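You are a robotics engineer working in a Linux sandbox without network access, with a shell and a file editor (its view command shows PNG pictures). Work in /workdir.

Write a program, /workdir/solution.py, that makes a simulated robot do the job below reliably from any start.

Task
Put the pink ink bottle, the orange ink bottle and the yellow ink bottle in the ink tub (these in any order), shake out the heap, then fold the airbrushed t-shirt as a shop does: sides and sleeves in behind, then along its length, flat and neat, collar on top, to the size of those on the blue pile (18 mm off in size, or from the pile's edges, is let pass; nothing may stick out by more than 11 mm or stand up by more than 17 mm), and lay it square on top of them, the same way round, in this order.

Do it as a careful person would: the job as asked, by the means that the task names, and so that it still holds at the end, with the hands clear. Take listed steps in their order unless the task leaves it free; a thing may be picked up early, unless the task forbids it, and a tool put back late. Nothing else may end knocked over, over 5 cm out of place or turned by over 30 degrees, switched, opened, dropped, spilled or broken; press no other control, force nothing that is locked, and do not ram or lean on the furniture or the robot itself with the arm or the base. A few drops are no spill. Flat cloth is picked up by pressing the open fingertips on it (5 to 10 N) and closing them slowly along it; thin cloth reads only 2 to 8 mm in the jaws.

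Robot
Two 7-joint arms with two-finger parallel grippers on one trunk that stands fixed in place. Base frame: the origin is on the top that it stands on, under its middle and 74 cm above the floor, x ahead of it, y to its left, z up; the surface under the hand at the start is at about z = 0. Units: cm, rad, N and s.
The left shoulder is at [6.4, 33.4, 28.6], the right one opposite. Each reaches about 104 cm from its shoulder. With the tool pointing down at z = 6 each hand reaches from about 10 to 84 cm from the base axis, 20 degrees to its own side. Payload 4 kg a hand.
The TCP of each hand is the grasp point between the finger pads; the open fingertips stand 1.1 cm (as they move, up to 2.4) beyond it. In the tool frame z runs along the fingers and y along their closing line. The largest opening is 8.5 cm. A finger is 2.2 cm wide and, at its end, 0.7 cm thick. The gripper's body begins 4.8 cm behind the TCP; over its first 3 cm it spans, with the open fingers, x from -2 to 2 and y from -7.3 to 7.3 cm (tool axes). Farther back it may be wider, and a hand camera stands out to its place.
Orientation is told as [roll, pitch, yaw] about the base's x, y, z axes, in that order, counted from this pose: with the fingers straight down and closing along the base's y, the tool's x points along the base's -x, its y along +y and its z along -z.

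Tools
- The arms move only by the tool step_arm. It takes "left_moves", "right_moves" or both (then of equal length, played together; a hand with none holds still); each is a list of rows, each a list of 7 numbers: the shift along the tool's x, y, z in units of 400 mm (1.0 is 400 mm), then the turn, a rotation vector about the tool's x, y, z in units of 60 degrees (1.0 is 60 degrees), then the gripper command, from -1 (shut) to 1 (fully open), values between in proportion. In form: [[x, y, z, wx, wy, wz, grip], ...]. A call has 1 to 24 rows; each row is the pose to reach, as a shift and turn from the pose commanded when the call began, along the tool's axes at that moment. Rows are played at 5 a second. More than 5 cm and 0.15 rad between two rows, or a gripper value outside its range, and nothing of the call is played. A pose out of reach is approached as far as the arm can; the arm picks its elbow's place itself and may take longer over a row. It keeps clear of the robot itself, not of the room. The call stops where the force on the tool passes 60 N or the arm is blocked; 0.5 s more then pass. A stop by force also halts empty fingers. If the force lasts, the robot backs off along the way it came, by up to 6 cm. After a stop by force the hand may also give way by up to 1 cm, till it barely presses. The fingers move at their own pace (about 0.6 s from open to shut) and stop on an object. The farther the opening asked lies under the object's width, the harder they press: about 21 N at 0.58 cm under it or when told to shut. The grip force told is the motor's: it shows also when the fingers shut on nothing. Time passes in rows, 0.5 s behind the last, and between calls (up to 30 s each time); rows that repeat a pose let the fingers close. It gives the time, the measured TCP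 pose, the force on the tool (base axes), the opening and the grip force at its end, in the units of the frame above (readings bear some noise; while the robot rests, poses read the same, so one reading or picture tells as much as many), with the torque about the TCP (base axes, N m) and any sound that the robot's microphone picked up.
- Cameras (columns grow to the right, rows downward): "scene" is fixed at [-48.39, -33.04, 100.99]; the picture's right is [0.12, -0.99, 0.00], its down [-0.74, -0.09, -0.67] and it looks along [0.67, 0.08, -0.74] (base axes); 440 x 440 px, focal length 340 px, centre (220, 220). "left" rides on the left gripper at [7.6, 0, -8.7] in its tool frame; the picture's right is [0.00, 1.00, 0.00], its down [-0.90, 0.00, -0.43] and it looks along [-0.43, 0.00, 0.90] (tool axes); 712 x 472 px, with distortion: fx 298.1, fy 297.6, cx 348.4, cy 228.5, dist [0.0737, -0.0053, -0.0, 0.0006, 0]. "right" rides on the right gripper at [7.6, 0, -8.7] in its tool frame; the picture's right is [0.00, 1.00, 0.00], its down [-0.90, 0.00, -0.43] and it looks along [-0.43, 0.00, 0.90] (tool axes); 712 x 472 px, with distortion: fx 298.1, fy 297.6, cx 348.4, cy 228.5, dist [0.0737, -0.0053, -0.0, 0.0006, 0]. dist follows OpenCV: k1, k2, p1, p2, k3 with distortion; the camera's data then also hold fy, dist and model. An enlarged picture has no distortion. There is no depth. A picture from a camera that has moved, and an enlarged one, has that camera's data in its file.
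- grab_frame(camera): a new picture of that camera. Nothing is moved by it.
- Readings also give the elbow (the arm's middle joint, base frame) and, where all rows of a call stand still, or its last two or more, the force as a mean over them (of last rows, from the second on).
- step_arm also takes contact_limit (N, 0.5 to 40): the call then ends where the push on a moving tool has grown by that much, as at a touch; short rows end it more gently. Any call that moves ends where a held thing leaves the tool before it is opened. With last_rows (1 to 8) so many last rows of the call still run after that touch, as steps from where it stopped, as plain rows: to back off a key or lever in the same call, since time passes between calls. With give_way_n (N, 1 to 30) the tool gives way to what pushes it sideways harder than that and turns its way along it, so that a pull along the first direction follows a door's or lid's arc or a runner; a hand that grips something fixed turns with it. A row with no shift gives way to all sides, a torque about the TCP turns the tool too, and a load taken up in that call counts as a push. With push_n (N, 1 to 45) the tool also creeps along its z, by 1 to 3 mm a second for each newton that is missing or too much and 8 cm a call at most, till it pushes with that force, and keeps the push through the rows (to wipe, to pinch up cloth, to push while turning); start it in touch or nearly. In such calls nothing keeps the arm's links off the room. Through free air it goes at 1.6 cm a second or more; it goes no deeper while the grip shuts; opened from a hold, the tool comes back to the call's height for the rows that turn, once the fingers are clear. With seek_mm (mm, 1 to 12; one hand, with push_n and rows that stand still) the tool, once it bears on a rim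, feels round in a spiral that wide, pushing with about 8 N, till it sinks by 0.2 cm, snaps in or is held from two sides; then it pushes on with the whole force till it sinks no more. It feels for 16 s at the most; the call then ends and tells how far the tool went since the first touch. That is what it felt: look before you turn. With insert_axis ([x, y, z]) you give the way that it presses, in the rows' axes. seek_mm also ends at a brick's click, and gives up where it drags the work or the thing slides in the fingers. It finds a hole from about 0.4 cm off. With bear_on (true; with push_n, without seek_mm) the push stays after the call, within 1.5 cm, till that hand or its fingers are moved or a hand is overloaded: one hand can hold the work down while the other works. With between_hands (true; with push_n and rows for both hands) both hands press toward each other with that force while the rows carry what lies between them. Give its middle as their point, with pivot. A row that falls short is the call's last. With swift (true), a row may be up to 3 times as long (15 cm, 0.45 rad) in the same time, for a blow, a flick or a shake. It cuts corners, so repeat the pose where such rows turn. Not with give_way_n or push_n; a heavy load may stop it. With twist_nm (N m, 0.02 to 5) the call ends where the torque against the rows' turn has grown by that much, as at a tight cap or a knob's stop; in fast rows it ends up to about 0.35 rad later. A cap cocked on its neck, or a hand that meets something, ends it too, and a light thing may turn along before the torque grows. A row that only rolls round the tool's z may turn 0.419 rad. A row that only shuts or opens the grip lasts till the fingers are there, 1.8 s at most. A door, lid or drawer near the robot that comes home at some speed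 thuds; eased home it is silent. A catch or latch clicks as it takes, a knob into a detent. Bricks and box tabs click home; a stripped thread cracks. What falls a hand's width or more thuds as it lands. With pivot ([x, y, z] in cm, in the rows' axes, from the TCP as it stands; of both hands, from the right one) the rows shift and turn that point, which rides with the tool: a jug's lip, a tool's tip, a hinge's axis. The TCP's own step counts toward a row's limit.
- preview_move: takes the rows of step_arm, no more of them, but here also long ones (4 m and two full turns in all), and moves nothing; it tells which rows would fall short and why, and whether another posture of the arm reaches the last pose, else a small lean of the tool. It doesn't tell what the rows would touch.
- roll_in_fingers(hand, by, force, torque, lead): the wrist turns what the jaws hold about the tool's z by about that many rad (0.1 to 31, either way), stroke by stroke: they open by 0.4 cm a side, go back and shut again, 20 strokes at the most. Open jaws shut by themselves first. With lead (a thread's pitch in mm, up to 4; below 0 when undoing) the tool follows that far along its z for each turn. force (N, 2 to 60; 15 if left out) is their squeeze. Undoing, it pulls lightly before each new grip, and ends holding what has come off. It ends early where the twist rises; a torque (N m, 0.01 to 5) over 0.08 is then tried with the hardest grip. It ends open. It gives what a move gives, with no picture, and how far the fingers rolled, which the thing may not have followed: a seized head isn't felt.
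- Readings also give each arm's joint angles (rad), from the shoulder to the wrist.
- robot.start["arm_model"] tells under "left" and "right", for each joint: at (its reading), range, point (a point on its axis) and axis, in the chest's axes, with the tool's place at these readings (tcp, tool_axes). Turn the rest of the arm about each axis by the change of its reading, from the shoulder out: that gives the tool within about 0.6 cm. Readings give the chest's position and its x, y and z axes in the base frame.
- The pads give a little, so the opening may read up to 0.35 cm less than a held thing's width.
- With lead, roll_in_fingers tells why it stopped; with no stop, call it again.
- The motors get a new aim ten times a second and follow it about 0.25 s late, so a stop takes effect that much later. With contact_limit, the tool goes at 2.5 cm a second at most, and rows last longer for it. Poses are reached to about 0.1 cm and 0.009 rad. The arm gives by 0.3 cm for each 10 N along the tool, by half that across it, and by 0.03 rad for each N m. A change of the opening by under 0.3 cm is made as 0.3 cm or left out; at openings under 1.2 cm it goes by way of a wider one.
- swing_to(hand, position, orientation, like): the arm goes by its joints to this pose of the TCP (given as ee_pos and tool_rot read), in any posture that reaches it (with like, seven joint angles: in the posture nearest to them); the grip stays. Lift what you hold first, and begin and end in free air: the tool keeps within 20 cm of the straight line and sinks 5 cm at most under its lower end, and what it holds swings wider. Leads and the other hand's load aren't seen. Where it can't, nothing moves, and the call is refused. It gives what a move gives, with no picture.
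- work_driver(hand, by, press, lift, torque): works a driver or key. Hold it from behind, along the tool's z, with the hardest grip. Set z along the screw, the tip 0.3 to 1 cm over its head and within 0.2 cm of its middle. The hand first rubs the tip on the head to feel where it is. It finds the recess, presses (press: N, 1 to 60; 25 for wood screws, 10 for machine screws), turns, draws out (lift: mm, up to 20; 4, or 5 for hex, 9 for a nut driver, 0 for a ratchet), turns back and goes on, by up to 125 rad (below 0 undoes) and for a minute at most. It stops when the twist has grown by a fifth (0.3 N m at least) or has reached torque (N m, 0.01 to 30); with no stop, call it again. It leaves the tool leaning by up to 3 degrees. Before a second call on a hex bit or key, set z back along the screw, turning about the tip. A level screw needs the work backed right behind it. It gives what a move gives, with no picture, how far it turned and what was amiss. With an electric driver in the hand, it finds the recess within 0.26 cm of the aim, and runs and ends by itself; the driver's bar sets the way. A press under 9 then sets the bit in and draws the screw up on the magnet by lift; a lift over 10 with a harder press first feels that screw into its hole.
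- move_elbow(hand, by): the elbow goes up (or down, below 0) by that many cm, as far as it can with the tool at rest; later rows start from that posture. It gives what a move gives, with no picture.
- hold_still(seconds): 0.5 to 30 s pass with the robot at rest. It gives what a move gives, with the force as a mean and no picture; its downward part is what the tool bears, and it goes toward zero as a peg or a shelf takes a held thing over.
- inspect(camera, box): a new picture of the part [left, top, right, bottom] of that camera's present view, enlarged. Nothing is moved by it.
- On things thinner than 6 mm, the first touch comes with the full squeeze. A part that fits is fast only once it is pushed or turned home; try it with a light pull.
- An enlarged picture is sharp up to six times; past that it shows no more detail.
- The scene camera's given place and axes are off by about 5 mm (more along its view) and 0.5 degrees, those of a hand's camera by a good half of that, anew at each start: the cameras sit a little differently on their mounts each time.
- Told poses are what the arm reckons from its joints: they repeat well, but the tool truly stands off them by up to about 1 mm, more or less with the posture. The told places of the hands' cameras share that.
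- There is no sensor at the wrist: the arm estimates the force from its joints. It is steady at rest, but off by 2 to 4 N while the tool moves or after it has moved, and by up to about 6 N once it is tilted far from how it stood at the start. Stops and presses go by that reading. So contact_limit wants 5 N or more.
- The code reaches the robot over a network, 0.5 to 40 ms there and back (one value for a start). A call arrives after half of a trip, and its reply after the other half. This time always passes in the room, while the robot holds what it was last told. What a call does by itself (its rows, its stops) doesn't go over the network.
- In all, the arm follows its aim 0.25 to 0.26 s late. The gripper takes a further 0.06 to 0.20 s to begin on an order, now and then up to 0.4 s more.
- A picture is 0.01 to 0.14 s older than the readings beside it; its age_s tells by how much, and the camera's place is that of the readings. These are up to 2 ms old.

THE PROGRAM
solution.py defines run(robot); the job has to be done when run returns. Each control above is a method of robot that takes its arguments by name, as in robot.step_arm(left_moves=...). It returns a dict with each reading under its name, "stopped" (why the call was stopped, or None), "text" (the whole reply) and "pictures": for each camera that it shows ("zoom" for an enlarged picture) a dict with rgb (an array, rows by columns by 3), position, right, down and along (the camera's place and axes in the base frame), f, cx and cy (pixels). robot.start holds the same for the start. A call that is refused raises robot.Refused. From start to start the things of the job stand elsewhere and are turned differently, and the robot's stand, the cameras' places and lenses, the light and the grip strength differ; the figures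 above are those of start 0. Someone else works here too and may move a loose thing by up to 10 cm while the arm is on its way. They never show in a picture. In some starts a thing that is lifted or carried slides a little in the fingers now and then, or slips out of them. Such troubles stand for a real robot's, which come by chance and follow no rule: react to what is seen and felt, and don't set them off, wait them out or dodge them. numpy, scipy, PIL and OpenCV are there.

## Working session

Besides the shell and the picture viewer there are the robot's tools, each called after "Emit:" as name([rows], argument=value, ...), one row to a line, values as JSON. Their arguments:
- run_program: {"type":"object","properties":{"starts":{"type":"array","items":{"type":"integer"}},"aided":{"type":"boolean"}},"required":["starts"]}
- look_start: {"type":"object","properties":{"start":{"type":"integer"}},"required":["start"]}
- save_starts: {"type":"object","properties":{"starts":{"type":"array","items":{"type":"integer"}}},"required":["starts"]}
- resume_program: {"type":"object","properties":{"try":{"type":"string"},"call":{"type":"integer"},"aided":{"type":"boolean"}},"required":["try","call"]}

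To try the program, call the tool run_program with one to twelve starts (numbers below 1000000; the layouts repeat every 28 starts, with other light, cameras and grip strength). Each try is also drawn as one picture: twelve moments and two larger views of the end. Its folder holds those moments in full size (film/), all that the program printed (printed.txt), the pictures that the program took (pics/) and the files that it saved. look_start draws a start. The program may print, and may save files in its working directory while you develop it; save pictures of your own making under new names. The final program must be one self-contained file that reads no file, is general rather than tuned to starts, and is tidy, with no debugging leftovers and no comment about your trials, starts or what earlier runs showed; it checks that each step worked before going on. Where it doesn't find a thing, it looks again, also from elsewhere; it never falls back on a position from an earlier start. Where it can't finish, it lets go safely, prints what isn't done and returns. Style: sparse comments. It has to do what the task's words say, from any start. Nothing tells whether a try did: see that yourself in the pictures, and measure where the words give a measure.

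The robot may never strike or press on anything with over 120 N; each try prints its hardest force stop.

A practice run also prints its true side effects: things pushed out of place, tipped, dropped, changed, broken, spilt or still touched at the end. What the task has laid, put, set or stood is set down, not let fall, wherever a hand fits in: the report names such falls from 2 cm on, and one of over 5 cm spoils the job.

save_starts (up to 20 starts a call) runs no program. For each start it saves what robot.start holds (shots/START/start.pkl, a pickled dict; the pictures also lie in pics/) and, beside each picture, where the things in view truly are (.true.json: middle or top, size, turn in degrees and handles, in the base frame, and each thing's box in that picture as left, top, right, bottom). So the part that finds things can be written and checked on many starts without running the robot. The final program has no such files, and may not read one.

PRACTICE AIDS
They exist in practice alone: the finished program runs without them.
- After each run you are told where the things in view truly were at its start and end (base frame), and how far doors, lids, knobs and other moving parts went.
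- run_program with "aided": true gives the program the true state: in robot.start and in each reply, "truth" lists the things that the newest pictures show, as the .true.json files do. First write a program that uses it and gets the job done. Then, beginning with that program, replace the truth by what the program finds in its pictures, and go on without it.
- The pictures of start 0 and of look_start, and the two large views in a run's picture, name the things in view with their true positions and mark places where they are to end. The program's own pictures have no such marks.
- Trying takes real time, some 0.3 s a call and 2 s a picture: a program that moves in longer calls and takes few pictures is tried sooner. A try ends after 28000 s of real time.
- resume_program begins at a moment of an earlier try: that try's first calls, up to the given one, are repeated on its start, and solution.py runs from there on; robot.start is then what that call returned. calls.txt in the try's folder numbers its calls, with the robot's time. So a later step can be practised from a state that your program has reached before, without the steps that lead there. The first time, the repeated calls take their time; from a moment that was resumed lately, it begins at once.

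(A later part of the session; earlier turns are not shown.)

```bash
cd /workdir; cat src/p8_fold.py
```

```text
# ---------------------------------------------------------------- folding

LENGTH = HALF_SHIRT[:, 0].max()
STROKE = 3.
PACKET_HEIGHT = 2.9
FOLD_HOLD = 6.5  # this far from the middle, a pinch at the packet's fold also bears the side flaps
CREASE_FRAME, CREASE_DROP = lay_frame(*fold_line(1)), 38.
CREASE_FOOTPRINT = footprint_of(CREASE_FRAME, 0.)


class Folder(Shaker):
    """Folds the open shirt face down into a packet, and turns that over onto the pile."""

    def __init__(self, rig):
        super().__init__(rig)
        self.pile_hand = max(HANDS, key=lambda hand: self.reach.of(hand, self.room.things['pile'].corners()).min())
        self.home = self.reach.kept_free = self.see_pile()
        self.width, self.lays_left = self.home.size[1], 40
        self.plan_ahead()

    def fold_and_stack(self):
        """Does the shirt's part of the job, starting again from the shaking if a fold goes wrong."""
        for _ in range(8):
            try:
                if self.shirt is None:
                    self.look(self.heap.xy + 17 * heading(np.arange(8) * np.pi / 4), 2.)
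                else:
                    self.look(self.free_hands())
                strip = self.fold_sides(self.shake_out(['mishap'] if self.shirt.area > .55 * PATTERN.area else []))
                return self.stack(self.fold_length(strip))
            except Failed as trouble:
                print('Starting the fold again:', trouble)
                self.lays_left -= 2
        raise GiveUp('the shirt could not be folded')

    def plan_ahead(self):
        """Chooses where the pile is to stand for the last lay, by how well everything before that can be done."""
        plans, rates = [], [-np.inf]
        for score, *work in self.work_places()[:5]:
            rates.append(min(self.work_back(*work), 5))
            plans.append((score + rates[-1], work))
            note('work place', plans[-1][0], score, work[0].frame, work[1])
            if rates[-1] > 3 or rates[-1] > -8 and abs(rates[-1] - rates[-2]) < .5:
                break
        score, best = max(plans, key=lambda plan: plan[0], default=(-99, None))
        if score < -40:
            raise GiveUp('there is no room to fold the shirt and lay it on the pile')
        if best != work:
            self.work_back(*best)

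    def work_back(self, work, hand_order):
        """Finds the routes for the packet and the strip, and rates the first folds; returns the score of the best."""
        self.work, self.hand_order = work, hand_order
        packet, strip = (Block([0, 0, 0], [length, self.width], 3.) for length in (LENGTH / 2, LENGTH))
        self.packet_routes = self.routes(packet, [[0, 0]], self.rate_packet_places, self.plan_onto_pile)
        self.strip_routes = self.routes(strip, [[-16, 0], [16, 0]], self.rate_strip_places, self.plan_length_fold)
        return self.rate_first_folds() + 2 * min(4 - self.packet_routes.cost[:-1].min(), 0)

    def routes(self, block, spots, rate, plan):
        frames, fit = places(self.reach, at_height(block.rim(), 0.))
        ease = rate(frames) + np.minimum(fit - 2, 0)
        plans = {i: best_of(plan, [(block.at(frames[i]), False)]) for i in distinct(frames, ease, 24, 11.)}
        goals = [(frames[i], min(plan[0], ease[i] + 3)) for i, plan in plans.items() if plan]
        note('goals', [(goal.round(1).tolist(), float(round(score, 1))) for goal, score in goals])
        return Routes(self.reach, frames, fit, spots, goals)

    def bring(self, block, routes, plan):
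        """Slides the folded shirt until the next step is easy; returns it and the plan for that step."""
        for moves in range(7):
            here = best_of(plan, [[block]])
            note('bring', plan.__name__, block.frame, here and here[0], routes.entry(block.frame, 200)[0])
            if here and here[0] > min(1., routes.entry(block.frame, 200)[0] - 1) - moves:
                return block, here[1:]
            note('tick')
            try:
                keys = routes.leg(block.frame)
                note('leg', {hand: k[-1] for hand, k in keys.items()}, {hand: k[0] for hand, k in keys.items()})
                self.slide(keys, 7.5, self.check_unmoved)
                frame = self.slid_to(block.frame, keys)
            except Missed:
                frame = block.frame
            except Failed:
                if here:
                    return block, here[1:]
                raise
            block = self.see_folded(frame, LENGTH if block.size[0] > .7 * LENGTH else LENGTH / 2)
        raise Failed('the shirt could not be slid into reach')

    # ---- the sides

    def rate_creased(self, frames, side):
        """How well the other side could be folded in, and the rest done, after a lay by a fold line to these frames."""
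        shirts = shifted(frames, to_local(CREASE_FRAME, [0, -1.5]) * [1, side], -side * CREASE_FRAME[2])
        ease = self.reach.of_pair(shirts, np.array([[1.8, -16], [35.7, -25]]) * [1, side], np.pi / 2,
                                  np.array([[1.8, -4], [35.7, 6]]) * [1, side])
        return np.minimum(ease, self.strip_routes.entry(shifted(shirts, [LENGTH / 2, 0]))[0] + 4)

    def rate_first_folds(self):
        """Notes the ease of the best first fold for each hand at the hem and each side, and the good ones' places."""
        scores, good = {(hand, side): -40. for hand in HANDS for side in (1, -1)}, []
        for side in (1, -1):
            for hands, _, frames, _, score in lay_places(self.reach, (HANDS, HANDS[::-1]), CREASE_DROP, CREASE_FOOTPRINT,
                                               self.rate_creased, 41.6, side, 1.5, True):
                scores[hands[0], side] = max(scores[hands[0], side], score.max())
                good.append(at_height(frames[score.argmax()], score.max()))
        note('first folds', {k: round(v, 1) for k, v in scores.items()})
        best = max(scores.values())
        self.prospects = {key: 6 + .6 * (score - best) for key, score in scores.items()}
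        self.good_places = [xy for *xy, score in good if score > best - 5]
        return best

    def plan_crease(self, holds, side):
        """A lay by the two ends of a fold line, to where the other side can be folded in."""
        span = norm(np.subtract(*holds[0][1].values())[:2]) if holds else 0.
        return plan_lay(self.rig, self.reach, holds, CREASE_DROP, CREASE_FOOTPRINT, self.rate_creased, span, (side,), 1.5, True)

    def plan_first_fold(self, side, least):
        match = self.match
        if not (match.score > 88 and match.print_seen > 12 and self.shirt.area > .8 * PATTERN.area and match.flat_side(side)):
            raise Failed('the shirt is not open yet')
        along, line = heading(match.frame[2]), to_world(match.frame, fold_line(side))
        points = [self.edge(line[0] + 5 * along, -along) + 2 * along, self.edge(line[1] - 5 * along, along) - 2.4 * along]
        hands = [hand for hand in HANDS if self.prospects[hand, -side] > least]
        lay = self.plan_crease(grips(self.room, points, [match.frame[2] + np.pi / 2] * 2, .2, 4., hands), -side)
        return lay.score + 8 * match.near(SLEEVE_TIP * [1, side], 9), lay

    def shake_out(self, history):
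        """Opens the shirt till it can be folded; returns the plan for the first fold."""
        held = []
        for count in range(self.lays_left):
            plan = history and best_of(self.plan_first_fold, [(side, min(0, 14 - 2 * count)) for side in (1, -1)])
            if plan:
                return plan[1]
            note('tick')
            self.lays_left -= 1
            try:
                held = self.open_further(held, history)
            except Failed as trouble:
                print('Looking at the shirt again:', trouble)
                self.look(self.free_hands())
                held = held if isinstance(trouble, Missed) else []
                history += [] if isinstance(trouble, Missed) else ['mishap']
        raise GiveUp('the shirt could not be shaken out')

    def edge(self, start, direction):
        point = self.shirt.edge(start, direction, 20)
        if point is None:
            raise Failed('the shirt is out of shape')
        return point

    def edge_line(self, frame, side, length):
        """The straight line y = a x + b, in the frame, along the shirt's long edge on that side."""
        edge = [self.shirt.edge(to_world(frame, [x, 0.]), side * perp(heading(frame[2])), 20) for x in np.arange(3, length - 5, 1.)]
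        edge = [point for point in edge if point is not None]
        if len(edge) < 8:
            raise Failed('the shirt is out of shape')
        return np.polyfit(*to_local(frame, edge).T, 1)

    def edge_holds(self, edges, inward, opening, slack=.25, thick=0., hands=HANDS):
        """Holds with one finger on the bench beside each of these edge points, and the other on the cloth."""
        points = [edge + (opening / 2 - .7) * inward for edge in edges]
        return grips(self.room, points, [angle(inward)] * 2, slack, opening, hands, thick)

    def lay_creased(self, lay, **how):
        """Hangs the shirt from a fold line and lays it face down, that side and sleeve on its back."""
        note('crease lay', lay.score, lay.frame, lay.way[0], lay.starts)
        self.take(lay, **how)
        self.lay_down(lay, shake=True)
        self.look_behind(lay, CREASE_FOOTPRINT)

    def creased_side(self):
        """The side that has been folded in, the line along its crease, and whether the rest lies flat."""
        match = self.match
        if match.score < 68 or match.print_seen > 12:
            raise Failed('the first fold went wrong')
        side = min((1, -1), key=lambda side: match.near([16, 17.4 * side], 8))
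        slope, offset = self.edge_line(match.frame, side, LENGTH)
        off = side * (offset + slope * np.array([2., 44.])) - self.width / 2
        note('crease', side, off, match.flat_side(-side), match.near([48, 0], 7), match.near([0, 0], 9), match.stray)
        if np.abs(off).max() > 2.6:
            raise Failed('the first fold is crooked')
        flat = match.flat_side(-side) and match.near([48, 0], 7) > .55 and match.near([0, 0], 9) > .6 and match.stray < 10
        return side, np.array([*to_world(match.frame, [0, offset]), match.frame[2] + np.arctan(slope)]), flat

    def lay_again(self, side, crease):
        """Hangs the shirt from the ends of its crease and lays it anew."""
        outward = side * perp(heading(crease[2]))
        edges = [self.edge(to_world(crease, [x, -5 * side]), outward) for x in (2.2, 43.)]
        self.lay_creased(self.plan_crease(self.edge_holds(edges, -outward, 4., thick=.2), side), toward=-outward)

    def plan_turn_over(self, holds, crease, inward, peak, rests):
        """The score, holds and keys that carry an edge over a crease (a point on it, and the way across it)."""
        options, turns = [], np.linspace(0, np.pi, 7)[1:]
        for score, starts in holds:
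            keys = {}
            for (hand, s), rest in zip(starts.items(), rests):
                shut = changed(closed_to(s, 0., inward), (0, 0, 1.3))
                radius = (crease - tips_of(shut)) @ inward
                keys[hand] = k = np.repeat(shut[None], len(turns) + 2, 0)
                k[1:, :2] += np.r_[radius * (1 - np.cos(turns)), 2 * radius + STROKE + 2][:, None] * inward
                k[1:, 2] = tip_length(0.) + rest + np.r_[peak * max(radius, 4.) * np.sin(turns), .3]
            keys = with_leans(self.room, keys, (0,))
            margin = self.rig.margin(subdivide(keys)).min()
            if margin > -.3:
                options.append((score + 2 * min(margin - 2, 0), starts, keys, inward))
        if not options:
            raise Failed('the hands cannot make that fold')
        return max(options, key=lambda option: option[0])

    def turn_over(self, starts, keys, inward):
        note('turn over', starts, {hand: k[-2] for hand, k in keys.items()})
        self.approach(starts)
        self.pinch(starts, inward)
        self.rig.glide(self.rig.script(*starts).to({hand: k[1:-1] for hand, k in keys.items()}, 2.7))
        self.release(starts, inward, STROKE)

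    def plan_side_fold(self, side, crease):
        along, inward = heading(crease[2]), side * perp(heading(crease[2]))
        hem = self.edge(to_world(self.match.frame, [6, -side * 13]), -along)
        tip = self.corner_at(SLEEVE_TIP * [1, -side], 8.)[0]
        edges = [self.edge(point, -inward) for point in (hem + 1.8 * along, tip - 1.3 * along + 5 * inward)]
        return self.plan_turn_over(self.edge_holds(edges, inward, 3.6), crease[:2] - (self.width + .3) * inward, inward, .7, (1.1, 2.3))

    def fold_sides(self, lay):
        """Folds both sides and sleeves in behind; returns the strip."""
        self.lay_creased(lay)
        for tries in range(4, -1, -1):
            side, crease, flat = self.creased_side()
            plan = flat and best_of(self.plan_side_fold, [(side, crease)])
            note('tick')
            try:
                if plan and (plan[0] > -2 or tries < 3):
                    self.turn_over(*plan[1:])
                    return self.see_folded(shifted(crease, [LENGTH / 2, -side * self.width / 2]), LENGTH)
                if tries:
                    self.lay_again(side, crease)
            except Missed as trouble:
                print('Looking at the shirt again:', trouble)
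                self.look(self.free_hands())
        raise Failed('the sides could not be folded in')

    def see_folded(self, frame, length):
        """Finds the strip or the packet that lies about there, as a block that points to its collar."""
        packet = length < .7 * LENGTH
        self.look(to_world(frame, product(np.array([-1, 0, 1]) * (length / 2 + 4), [-14, 14])), 1.5 if packet else .8)
        box = block_round(self.shirt.outline, 0.)
        frame = np.array([*box.xy, frame[2] + wrap(4 * (box.frame[2] - frame[2])) / 4])
        frame = shifted(frame, [-length / 2, 0])
        sides = np.array([self.edge_line(frame, side, length) for side in (1, -1)])
        slope, offset = sides.mean(0)
        frame = shifted(frame, [0, offset], np.arctan(slope))
        local = to_local(frame, self.shirt.outline)
        inner = local[np.abs(local[:, 1]) < 8, 0]
        foot, collar = np.median(inner[inner < length / 2]), np.percentile(inner[inner > length / 2], 85)
        block = Block(shifted(frame, [(foot + collar) / 2, 0]), [collar - foot, (sides[0] - sides[1]) @ [length / 2, 1]], 3.)
        note('measured', self, block, block.frame, block.size, 'taper', (sides[0] - sides[1])[0] * length, 'out', block.distance(self.shirt.outline).max())
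        error = block.size - (self.home.size if packet else [LENGTH, self.width])
        if np.abs(error).max() > 2.4 or block.distance(self.shirt.outline).max() > 1.6:
            raise Failed('the fold is not neat')
        return block

    # ---- the length

    def end_edges(self, block, end, y, seen):
        """The two points of the block's hem (-1) or collar (1) end at that distance from its middle line, +y first."""
< truncated lines 267-332 >
...5 * min(self.plan_pile_slide(pile, goal.frame)[0] - 3, 0) + .5 * self.plan_pushes(goal, pile.frame, [1.5])[0]
        lay = self.stacking_lay({}, goal, 0.)
        self.room.things['pile'] = goal
        for hands in (HANDS, HANDS[::-1]):
            ready = {}
            for hand, side in zip(hands, (1, -1)):
                xy = to_world(lay.frame, [lay.way[0, 0], FOLD_HOLD * side])
                yaw = azimuth(hand, xy) + wrap(lay.frame[2] + side * np.pi / 2 - azimuth(hand, xy))
                ready[hand] = state(xy, lay.way[0, 1], yaw, opening=0.)[None]
            ready = {hand: k[0] for hand, k in with_leans(self.room, ready, ()).items()}
            options.append((score + lay.rate_descent(self.rig, lay.descent_keys(self.room, ready)), goal, hands))
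        self.room.things['pile'] = pile
        return max(options, key=lambda option: option[0])

    def work_places(self):
        """Where the pile could stand for both hands to reach over it: (score, pile, the hands at its -y and +y)."""
        pile = self.room.things['pile']
        frames = np.vstack([pile.frame] + [at_height(self.reach.spots, pile.frame[2] + turn) for turn in (-.3, -.15, 0, .15, .3)])
        distance = norm(frames[:, :2] - pile.xy)
        fit = self.room.free(to_world(frames[:, None], pile.rim()), ignore=('pile',)).min(1)
        score = np.minimum(fit - 4, 0) - 99 * (fit < 2) - .04 * distance - 3 * np.abs(frames[:, 2] - pile.frame[2]) - 1.5
        score[0] = 0.
        ease = np.minimum(self.reach.of_pair(frames, [[-12, 8], [-12, -8]], None, [[14, 8], [14, -8]]), 5)
        for i in np.flatnonzero(score + ease > -10)[1:]:
            gaps = self.pile_gaps(pile, frames[i])[1]
            score[i] -= 99 * (gaps.min() < min(gaps[0], 1.5))
        plans = [best_of(self.rate_work_place, [(pile.at(frames[i]), score[i])]) for i in [0, *distinct(frames, score + ease, 20, 6.)]]
        return sorted((plan for plan in plans if plan and plan[0] > -40), key=lambda plan: -plan[0])

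    def pile_gaps(self, pile, goal):
        """The frames of the pile on its straight way to a goal, and the room round it in each."""
        frames = np.linspace(pile.frame, [*goal[:2], pile.frame[2] + wrap(goal[2] - pile.frame[2])], 7)
        return frames, self.room.free(to_world(frames[:, None], pile.rim()), ignore=('pile',)).min(1)

    def plan_pile_slide(self, pile, goal):
        frames, gaps = self.pile_gaps(pile, goal)
        score, keys = plan_slide(self.room, frames, [[0, 0]], pile.height + .4, ('pile',))
        if gaps.min() < min(gaps[0], 1.5) or score < -20:
            raise Failed('the pile cannot be slid there')
        return score, keys

    def plan_push(self, pile, shift):
        """The score and the keys of the hand that best pushes the pile that far by the foot of one of its sides."""
        way, gaps = unit(shift), self.pile_gaps(pile, pile.frame + [*shift, 0])[1]
        if gaps.min() < min(gaps[[0, -1]].min(), 1.) - .3 or gaps[-1] < -3:
            return -99., None
        facing = np.abs(to_local([0, 0, pile.frame[2]], way))
        first, last = facing @ pile.size / 2 + 3.5, pile.size[facing.argmax()] / 2 + 1.1
        tips, tip, options = np.linspace(pile.xy - first * way, pile.xy + shift - last * way, 6), tip_length(OPEN), []
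        flip, tilt = product([0, np.pi], [.04, .16, .28, .4]).T[..., None]
        ignore = [name for name in self.room.things if name.startswith(('pile', 'rag'))]
        for hand in HANDS:
            yaw = azimuth(hand, tips[3]) + wrap(angle(way) + flip - azimuth(hand, tips[3]))
            keys = state(tips - tip * np.sin(tilt)[..., None] * way, .2 + tip * np.cos(tilt) + .9 * np.sin(tilt), yaw, tilt[..., None] * way)
            margin = self.room.margin(hand, np.hstack([keys, changed(keys[:, [0, -1]], (0, 0, 9))]), ignore=ignore).min(1)
            margin = np.minimum(margin, self.room.margin(hand, keys[:, 0], ignore=('pile',)) + 3)
            score = np.minimum(margin - 3, 0) - 99 * (margin < 0) - 30 * (tilt[:, 0] - .14) ** 2
            options.append((score.max(), {hand: keys[score.argmax()]}))
        return max(options, key=lambda option: option[0])

    def plan_pushes(self, pile, goal, shortfalls):
        """The best way back, or nearly, by pushes along the goal's axes: its score, and its first push's shift and keys."""
        way, axes = -to_local(goal, pile.xy), np.array([heading(goal[2]), perp(heading(goal[2]))])
        shorts = [[0, 0]] + [short * np.array(share) for short in shortfalls for share in ([1, 0], [0, 1], [.7, .7])]
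        for short, shares in itertools.product(shorts, (product([1], [1]), product([.7, .4], [1, .5]))):
            parts, options = (way - np.clip(way, np.negative(short), short))[:, None] * axes, []
            for (one, two), (a, b) in itertools.product((parts, parts[::-1]), shares):
                legs = [leg for leg in (a * one, b * two, (1 - a) * one, (1 - b) * two) if norm(leg) > 1.4]
                if not legs:
                    return -2 * norm(short), None, None
                plans = [self.plan_push(pile.at(pile.frame + [*sum(legs[:i], np.zeros(2)), 0]), leg) for i, leg in enumerate(legs)]
                score = min(score for score, _ in plans) - .5 * len(legs) + .01 * norm(legs[0]) - 2 * norm(short)
                options.append((score, legs[0], plans[0][1]))
            if max(score for score, _, _ in options) > -40:
                return max(options, key=lambda option: option[0])
        raise Failed('the pile cannot be pushed back')

    def rate_packet_places(self, frames):
        """How well a packet could be taken by its fold from there, to be laid on the pile."""
        ease = self.reach.of_pair(frames, [[-10, 8], [-10, -8]], 0., hands=self.hand_order[:1])
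        turn = np.abs(wrap(frames[:, 2] + np.pi - self.work.frame[2]))
        ease = np.min([ease, self.off_lane(frames), 2 * self.reach.free(to_world(frames, [-13.5, 0]))], 0)
        return np.minimum(ease, 5) - 5 * np.maximum(turn - 1.6, 0) - .5 * turn - .02 * norm(frames[:, :2] - self.work.xy)

    def lane(self):
        """The pile's way to the work place."""
        return Lump(np.vstack([self.home.corners(), self.work.corners()]), 0.)

    def off_lane(self, frames):
        return self.lane().distance(to_world(frames[..., None, :], self.home.rim())).min(-1)

    def plan_onto_pile(self, packet, seen=True, pile=None):
        """A lay by the fold that turns the packet over onto the pile at the work place."""
        if pile is None and self.off_lane(packet.frame) < 1:
            raise Failed('the shirt lies in the way of the pile')
        edges, along = self.end_edges(packet, -1, FOLD_HOLD, seen), heading(packet.frame[2])
        options, old, pile = [], self.room.things['pile'], pile or self.work
        self.room.things['pile'] = pile
        for score, starts in self.edge_holds(edges, along, 5.2, .2, 1., self.hand_order[:1]):
            ends = {hand: to_world(pile.frame, [0, side * FOLD_HOLD]) for hand, side in zip(starts, (-1, 1))}
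            lay = self.stacking_lay(starts, pile, turn_between(starts, ends))
            options.append((score + lay.work_out(self.rig), lay))
        self.room.things['pile'] = old
        if not options or max(score for score, _ in options) < -40:
            raise Failed('the shirt cannot be brought to the pile')
        return max(options, key=lambda option: option[0])

    def check_pile_unmoved(self, hand):
        pile = self.room.things['pile']
        view, rim = self.rig.view(hand), at_height(to_world(pile.frame, .6 * pile.rim()), pile.height)
        if (view.sees(rim) & (view.sample(view.bench(), rim) > .5)).any():
            raise Missed('the pile has been moved')

    def slide_pile(self, goal):
        """Draws the bare pile to a place by its top."""
        pile = self.see_pile()
        for _ in range(5):
            if norm(pile.xy - goal.xy) < 2.5:
                break
            try:
                keys = self.plan_pile_slide(pile, goal.frame)[1]
                self.slide(keys, 12., self.check_pile_unmoved)
                self.room.things['pile'] = pile.at(self.slid_to(pile.frame, keys))
            except Missed as trouble:
                print('Looking at the pile again:', trouble)
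            pile = self.see_pile()
        return pile

    def push_pile(self, pile, shift, keys):
        (hand, rows), = keys.items()
        note('push', shift, hand, rows[0])
        self.approach({hand: rows[0]})
        self.clear_way(hand, rows, 0.)
        self.rig.skim(self.rig.script(hand).to({hand: changed(rows[0], (0, 0, 2))}).to(keys, 1.6), ('pile',))
        self.room.things['pile'] = pile.at(pile.frame + [*shift + self.rig.aim[hand][:2] - rows[-1, :2], 0])
        self.rig.play(self.rig.script(hand).by(-2.5 * unit(shift)).by((0, 0, 10)))

    def return_pile(self):
        """Pushes the pile, with the shirt on it, back to where it stood."""
        for tries in range(9, -1, -1):
            pile = self.see_pile(PILE_HEIGHT + PACKET_HEIGHT)
            if norm(pile.xy - self.home.xy) < (1.8 if tries > 4 else 3.8):
                return
            try:
                _, shift, keys = self.plan_pushes(pile, self.home.frame, [1.5, 2.7, 3.9])
                if keys is None:
                    return
                self.push_pile(pile, shift, keys)
            except Failed as trouble:
                print('Looking at the pile again:', trouble)
                self.free_hands()
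        raise GiveUp('the pile is not back in its place')

    def lay_on_pile(self, packet, pile):
        """Takes the packet by its fold, through all its layers, and draws it onto the pile."""
        for least in (.62, .62, .45, .12):
            score, lay = self.plan_onto_pile(packet, True, pile)
            note('onto', score, lay.frame, lay.turn, lay.drop, lay.starts)
            try:
                self.take(lay, toward=heading(packet.frame[2]), press=.2, least=least)
                note('pinched', self)
                return self.lay_down(lay)
            except Missed as trouble:
                print('Looking at the shirt again:', trouble)
                self.free_hands()
                packet = self.see_folded(packet.frame, LENGTH / 2)
        raise Failed('the folded shirt could not be picked up')

    def see_top(self, pile):
        """The shirt on the pile as a block, and whether it lies there neatly, the right way round."""
        self.room.things['pile'] = Block(pile.frame, pile.size, pile.height + PACKET_HEIGHT)
        views = self.view_pile()
        top, match = find_pile(views, pile.xy, PILE_HEIGHT + PACKET_HEIGHT)
        self.shirt = Shirt(Room(self.room.bench, self.room.walls), views, pile.xy, top.height - 1.6)
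        note('pile', self, top, match, views)
        note('top', to_local(pile.frame, top.xy), wrap(top.frame[2] - pile.frame[2]), top.size - pile.size, top.distance(self.shirt.outline).max())
        return top, match > .4 and abs(wrap(top.frame[2] - pile.frame[2])) < .5 and norm(top.xy - pile.xy) < 7

    def square_up(self, pile):
        """Slides the shirt on the pile, by its worst-placed side, till their edges agree; says whether it lies neatly."""
        spots = np.array([[-7., 0], [7, 0], [0, 5], [0, -5]])
        for tries in range(3, -1, -1):
            top, on_pile = self.see_top(pile)
            off = norm(top.corners() - top.at(pile.frame).corners()).max()
            if not on_pile or off < 1.3 or not tries:
                break
            moves = to_world(pile.frame, spots) - to_world(top.frame, spots)
            worst = norm(moves).argmax()
            start, move = shifted(top.frame, spots[worst]), np.r_[moves[worst], wrap(pile.frame[2] - top.frame[2])]
            slack = np.r_[unit(moves[worst]), 0.]
            frames = start + np.array([0 * move, move + 1.1 * slack, move + .5 * slack])
            score, keys = plan_slide(self.room, frames, [[0, 0]], top.height - .8, ('pile',))
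            if score < -20:
                break
            note('nudge', spots[worst], move)
            self.slide(keys, 7.5, self.check_pile_unmoved)
        return on_pile and off < 2.6 and np.abs(top.size - pile.size - .7).max() < 2 and top.distance(self.shirt.outline).max() < 1.6

    def lift_off(self, pile):
        """Takes the shirt off the pile by a corner, and draws it out on the bench."""
        self.see_top(pile)
        self.room.things['pile'] = pile
        for point, inward, _ in self.shirt.tips() * 2:
            point = point + 3.5 * inward
            holds = grips(self.room, [point], [angle(inward) + np.pi / 2], .8, 4., ignore=('pile',))
            rise = (0, 0, pile.height * (pile.distance(point) < 2))
            try:
                lay = self.plan_line([(score, {hand: changed(s, rise) for hand, s in starts.items()}) for score, starts in holds])
                self.take(lay, feel=True)
            except Failed:
                continue
            self.lay_down(lay, shake=True)
            return self.look_behind(lay, LINE)
        raise GiveUp('the shirt lies untidily on the pile')

    def clear_pile(self, pile):
        """After a bad lay: takes the shirt off the pile and out of its way, and the pile back."""
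        self.reach.kept_free = self.lane()
        self.room.things['pile'] = Block(pile.frame, pile.size, pile.height + PACKET_HEIGHT)
        for _ in range(4):
            try:
                try:
                    self.look(self.free_hands())
                    aside = self.shirt.area > 220
                except Failed:
                    aside = False
                if aside and self.lane().distance(self.shirt.outline).min() > 1:
                    break
                self.line_lay(self.shirt.tips()) if aside else self.lift_off(pile)
            except Failed as trouble:
                print('Looking at the shirt again:', trouble)
        self.slide_pile(self.home)
        self.reach.kept_free = self.home

    def stack(self, packet):
        """Turns the packet over onto the pile; says whether it lies there neatly."""
        if norm(self.see_pile().xy - self.home.xy) > 3:
            self.home = self.reach.kept_free = self.room.things['pile']
            self.plan_ahead()
        packet, _ = self.bring(packet, self.packet_routes, self.plan_onto_pile)
        note('checkpoint staged', packet.frame)
        pile = self.slide_pile(self.work)
        note('checkpoint pile brought', pile.frame, packet.frame, self.home.frame, self.hand_order)
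        try:
            self.reach.kept_free = self.lane()
            self.lay_on_pile(packet, pile)
            note('checkpoint laid')
            neat = self.square_up(pile)
            if self.lays_left > 14 and not neat:
                raise Failed('the shirt does not lie neatly on the pile')
        except Failed:
            self.clear_pile(pile)
            raise
        note('checkpoint squared')
        self.return_pile()
        return neat
```

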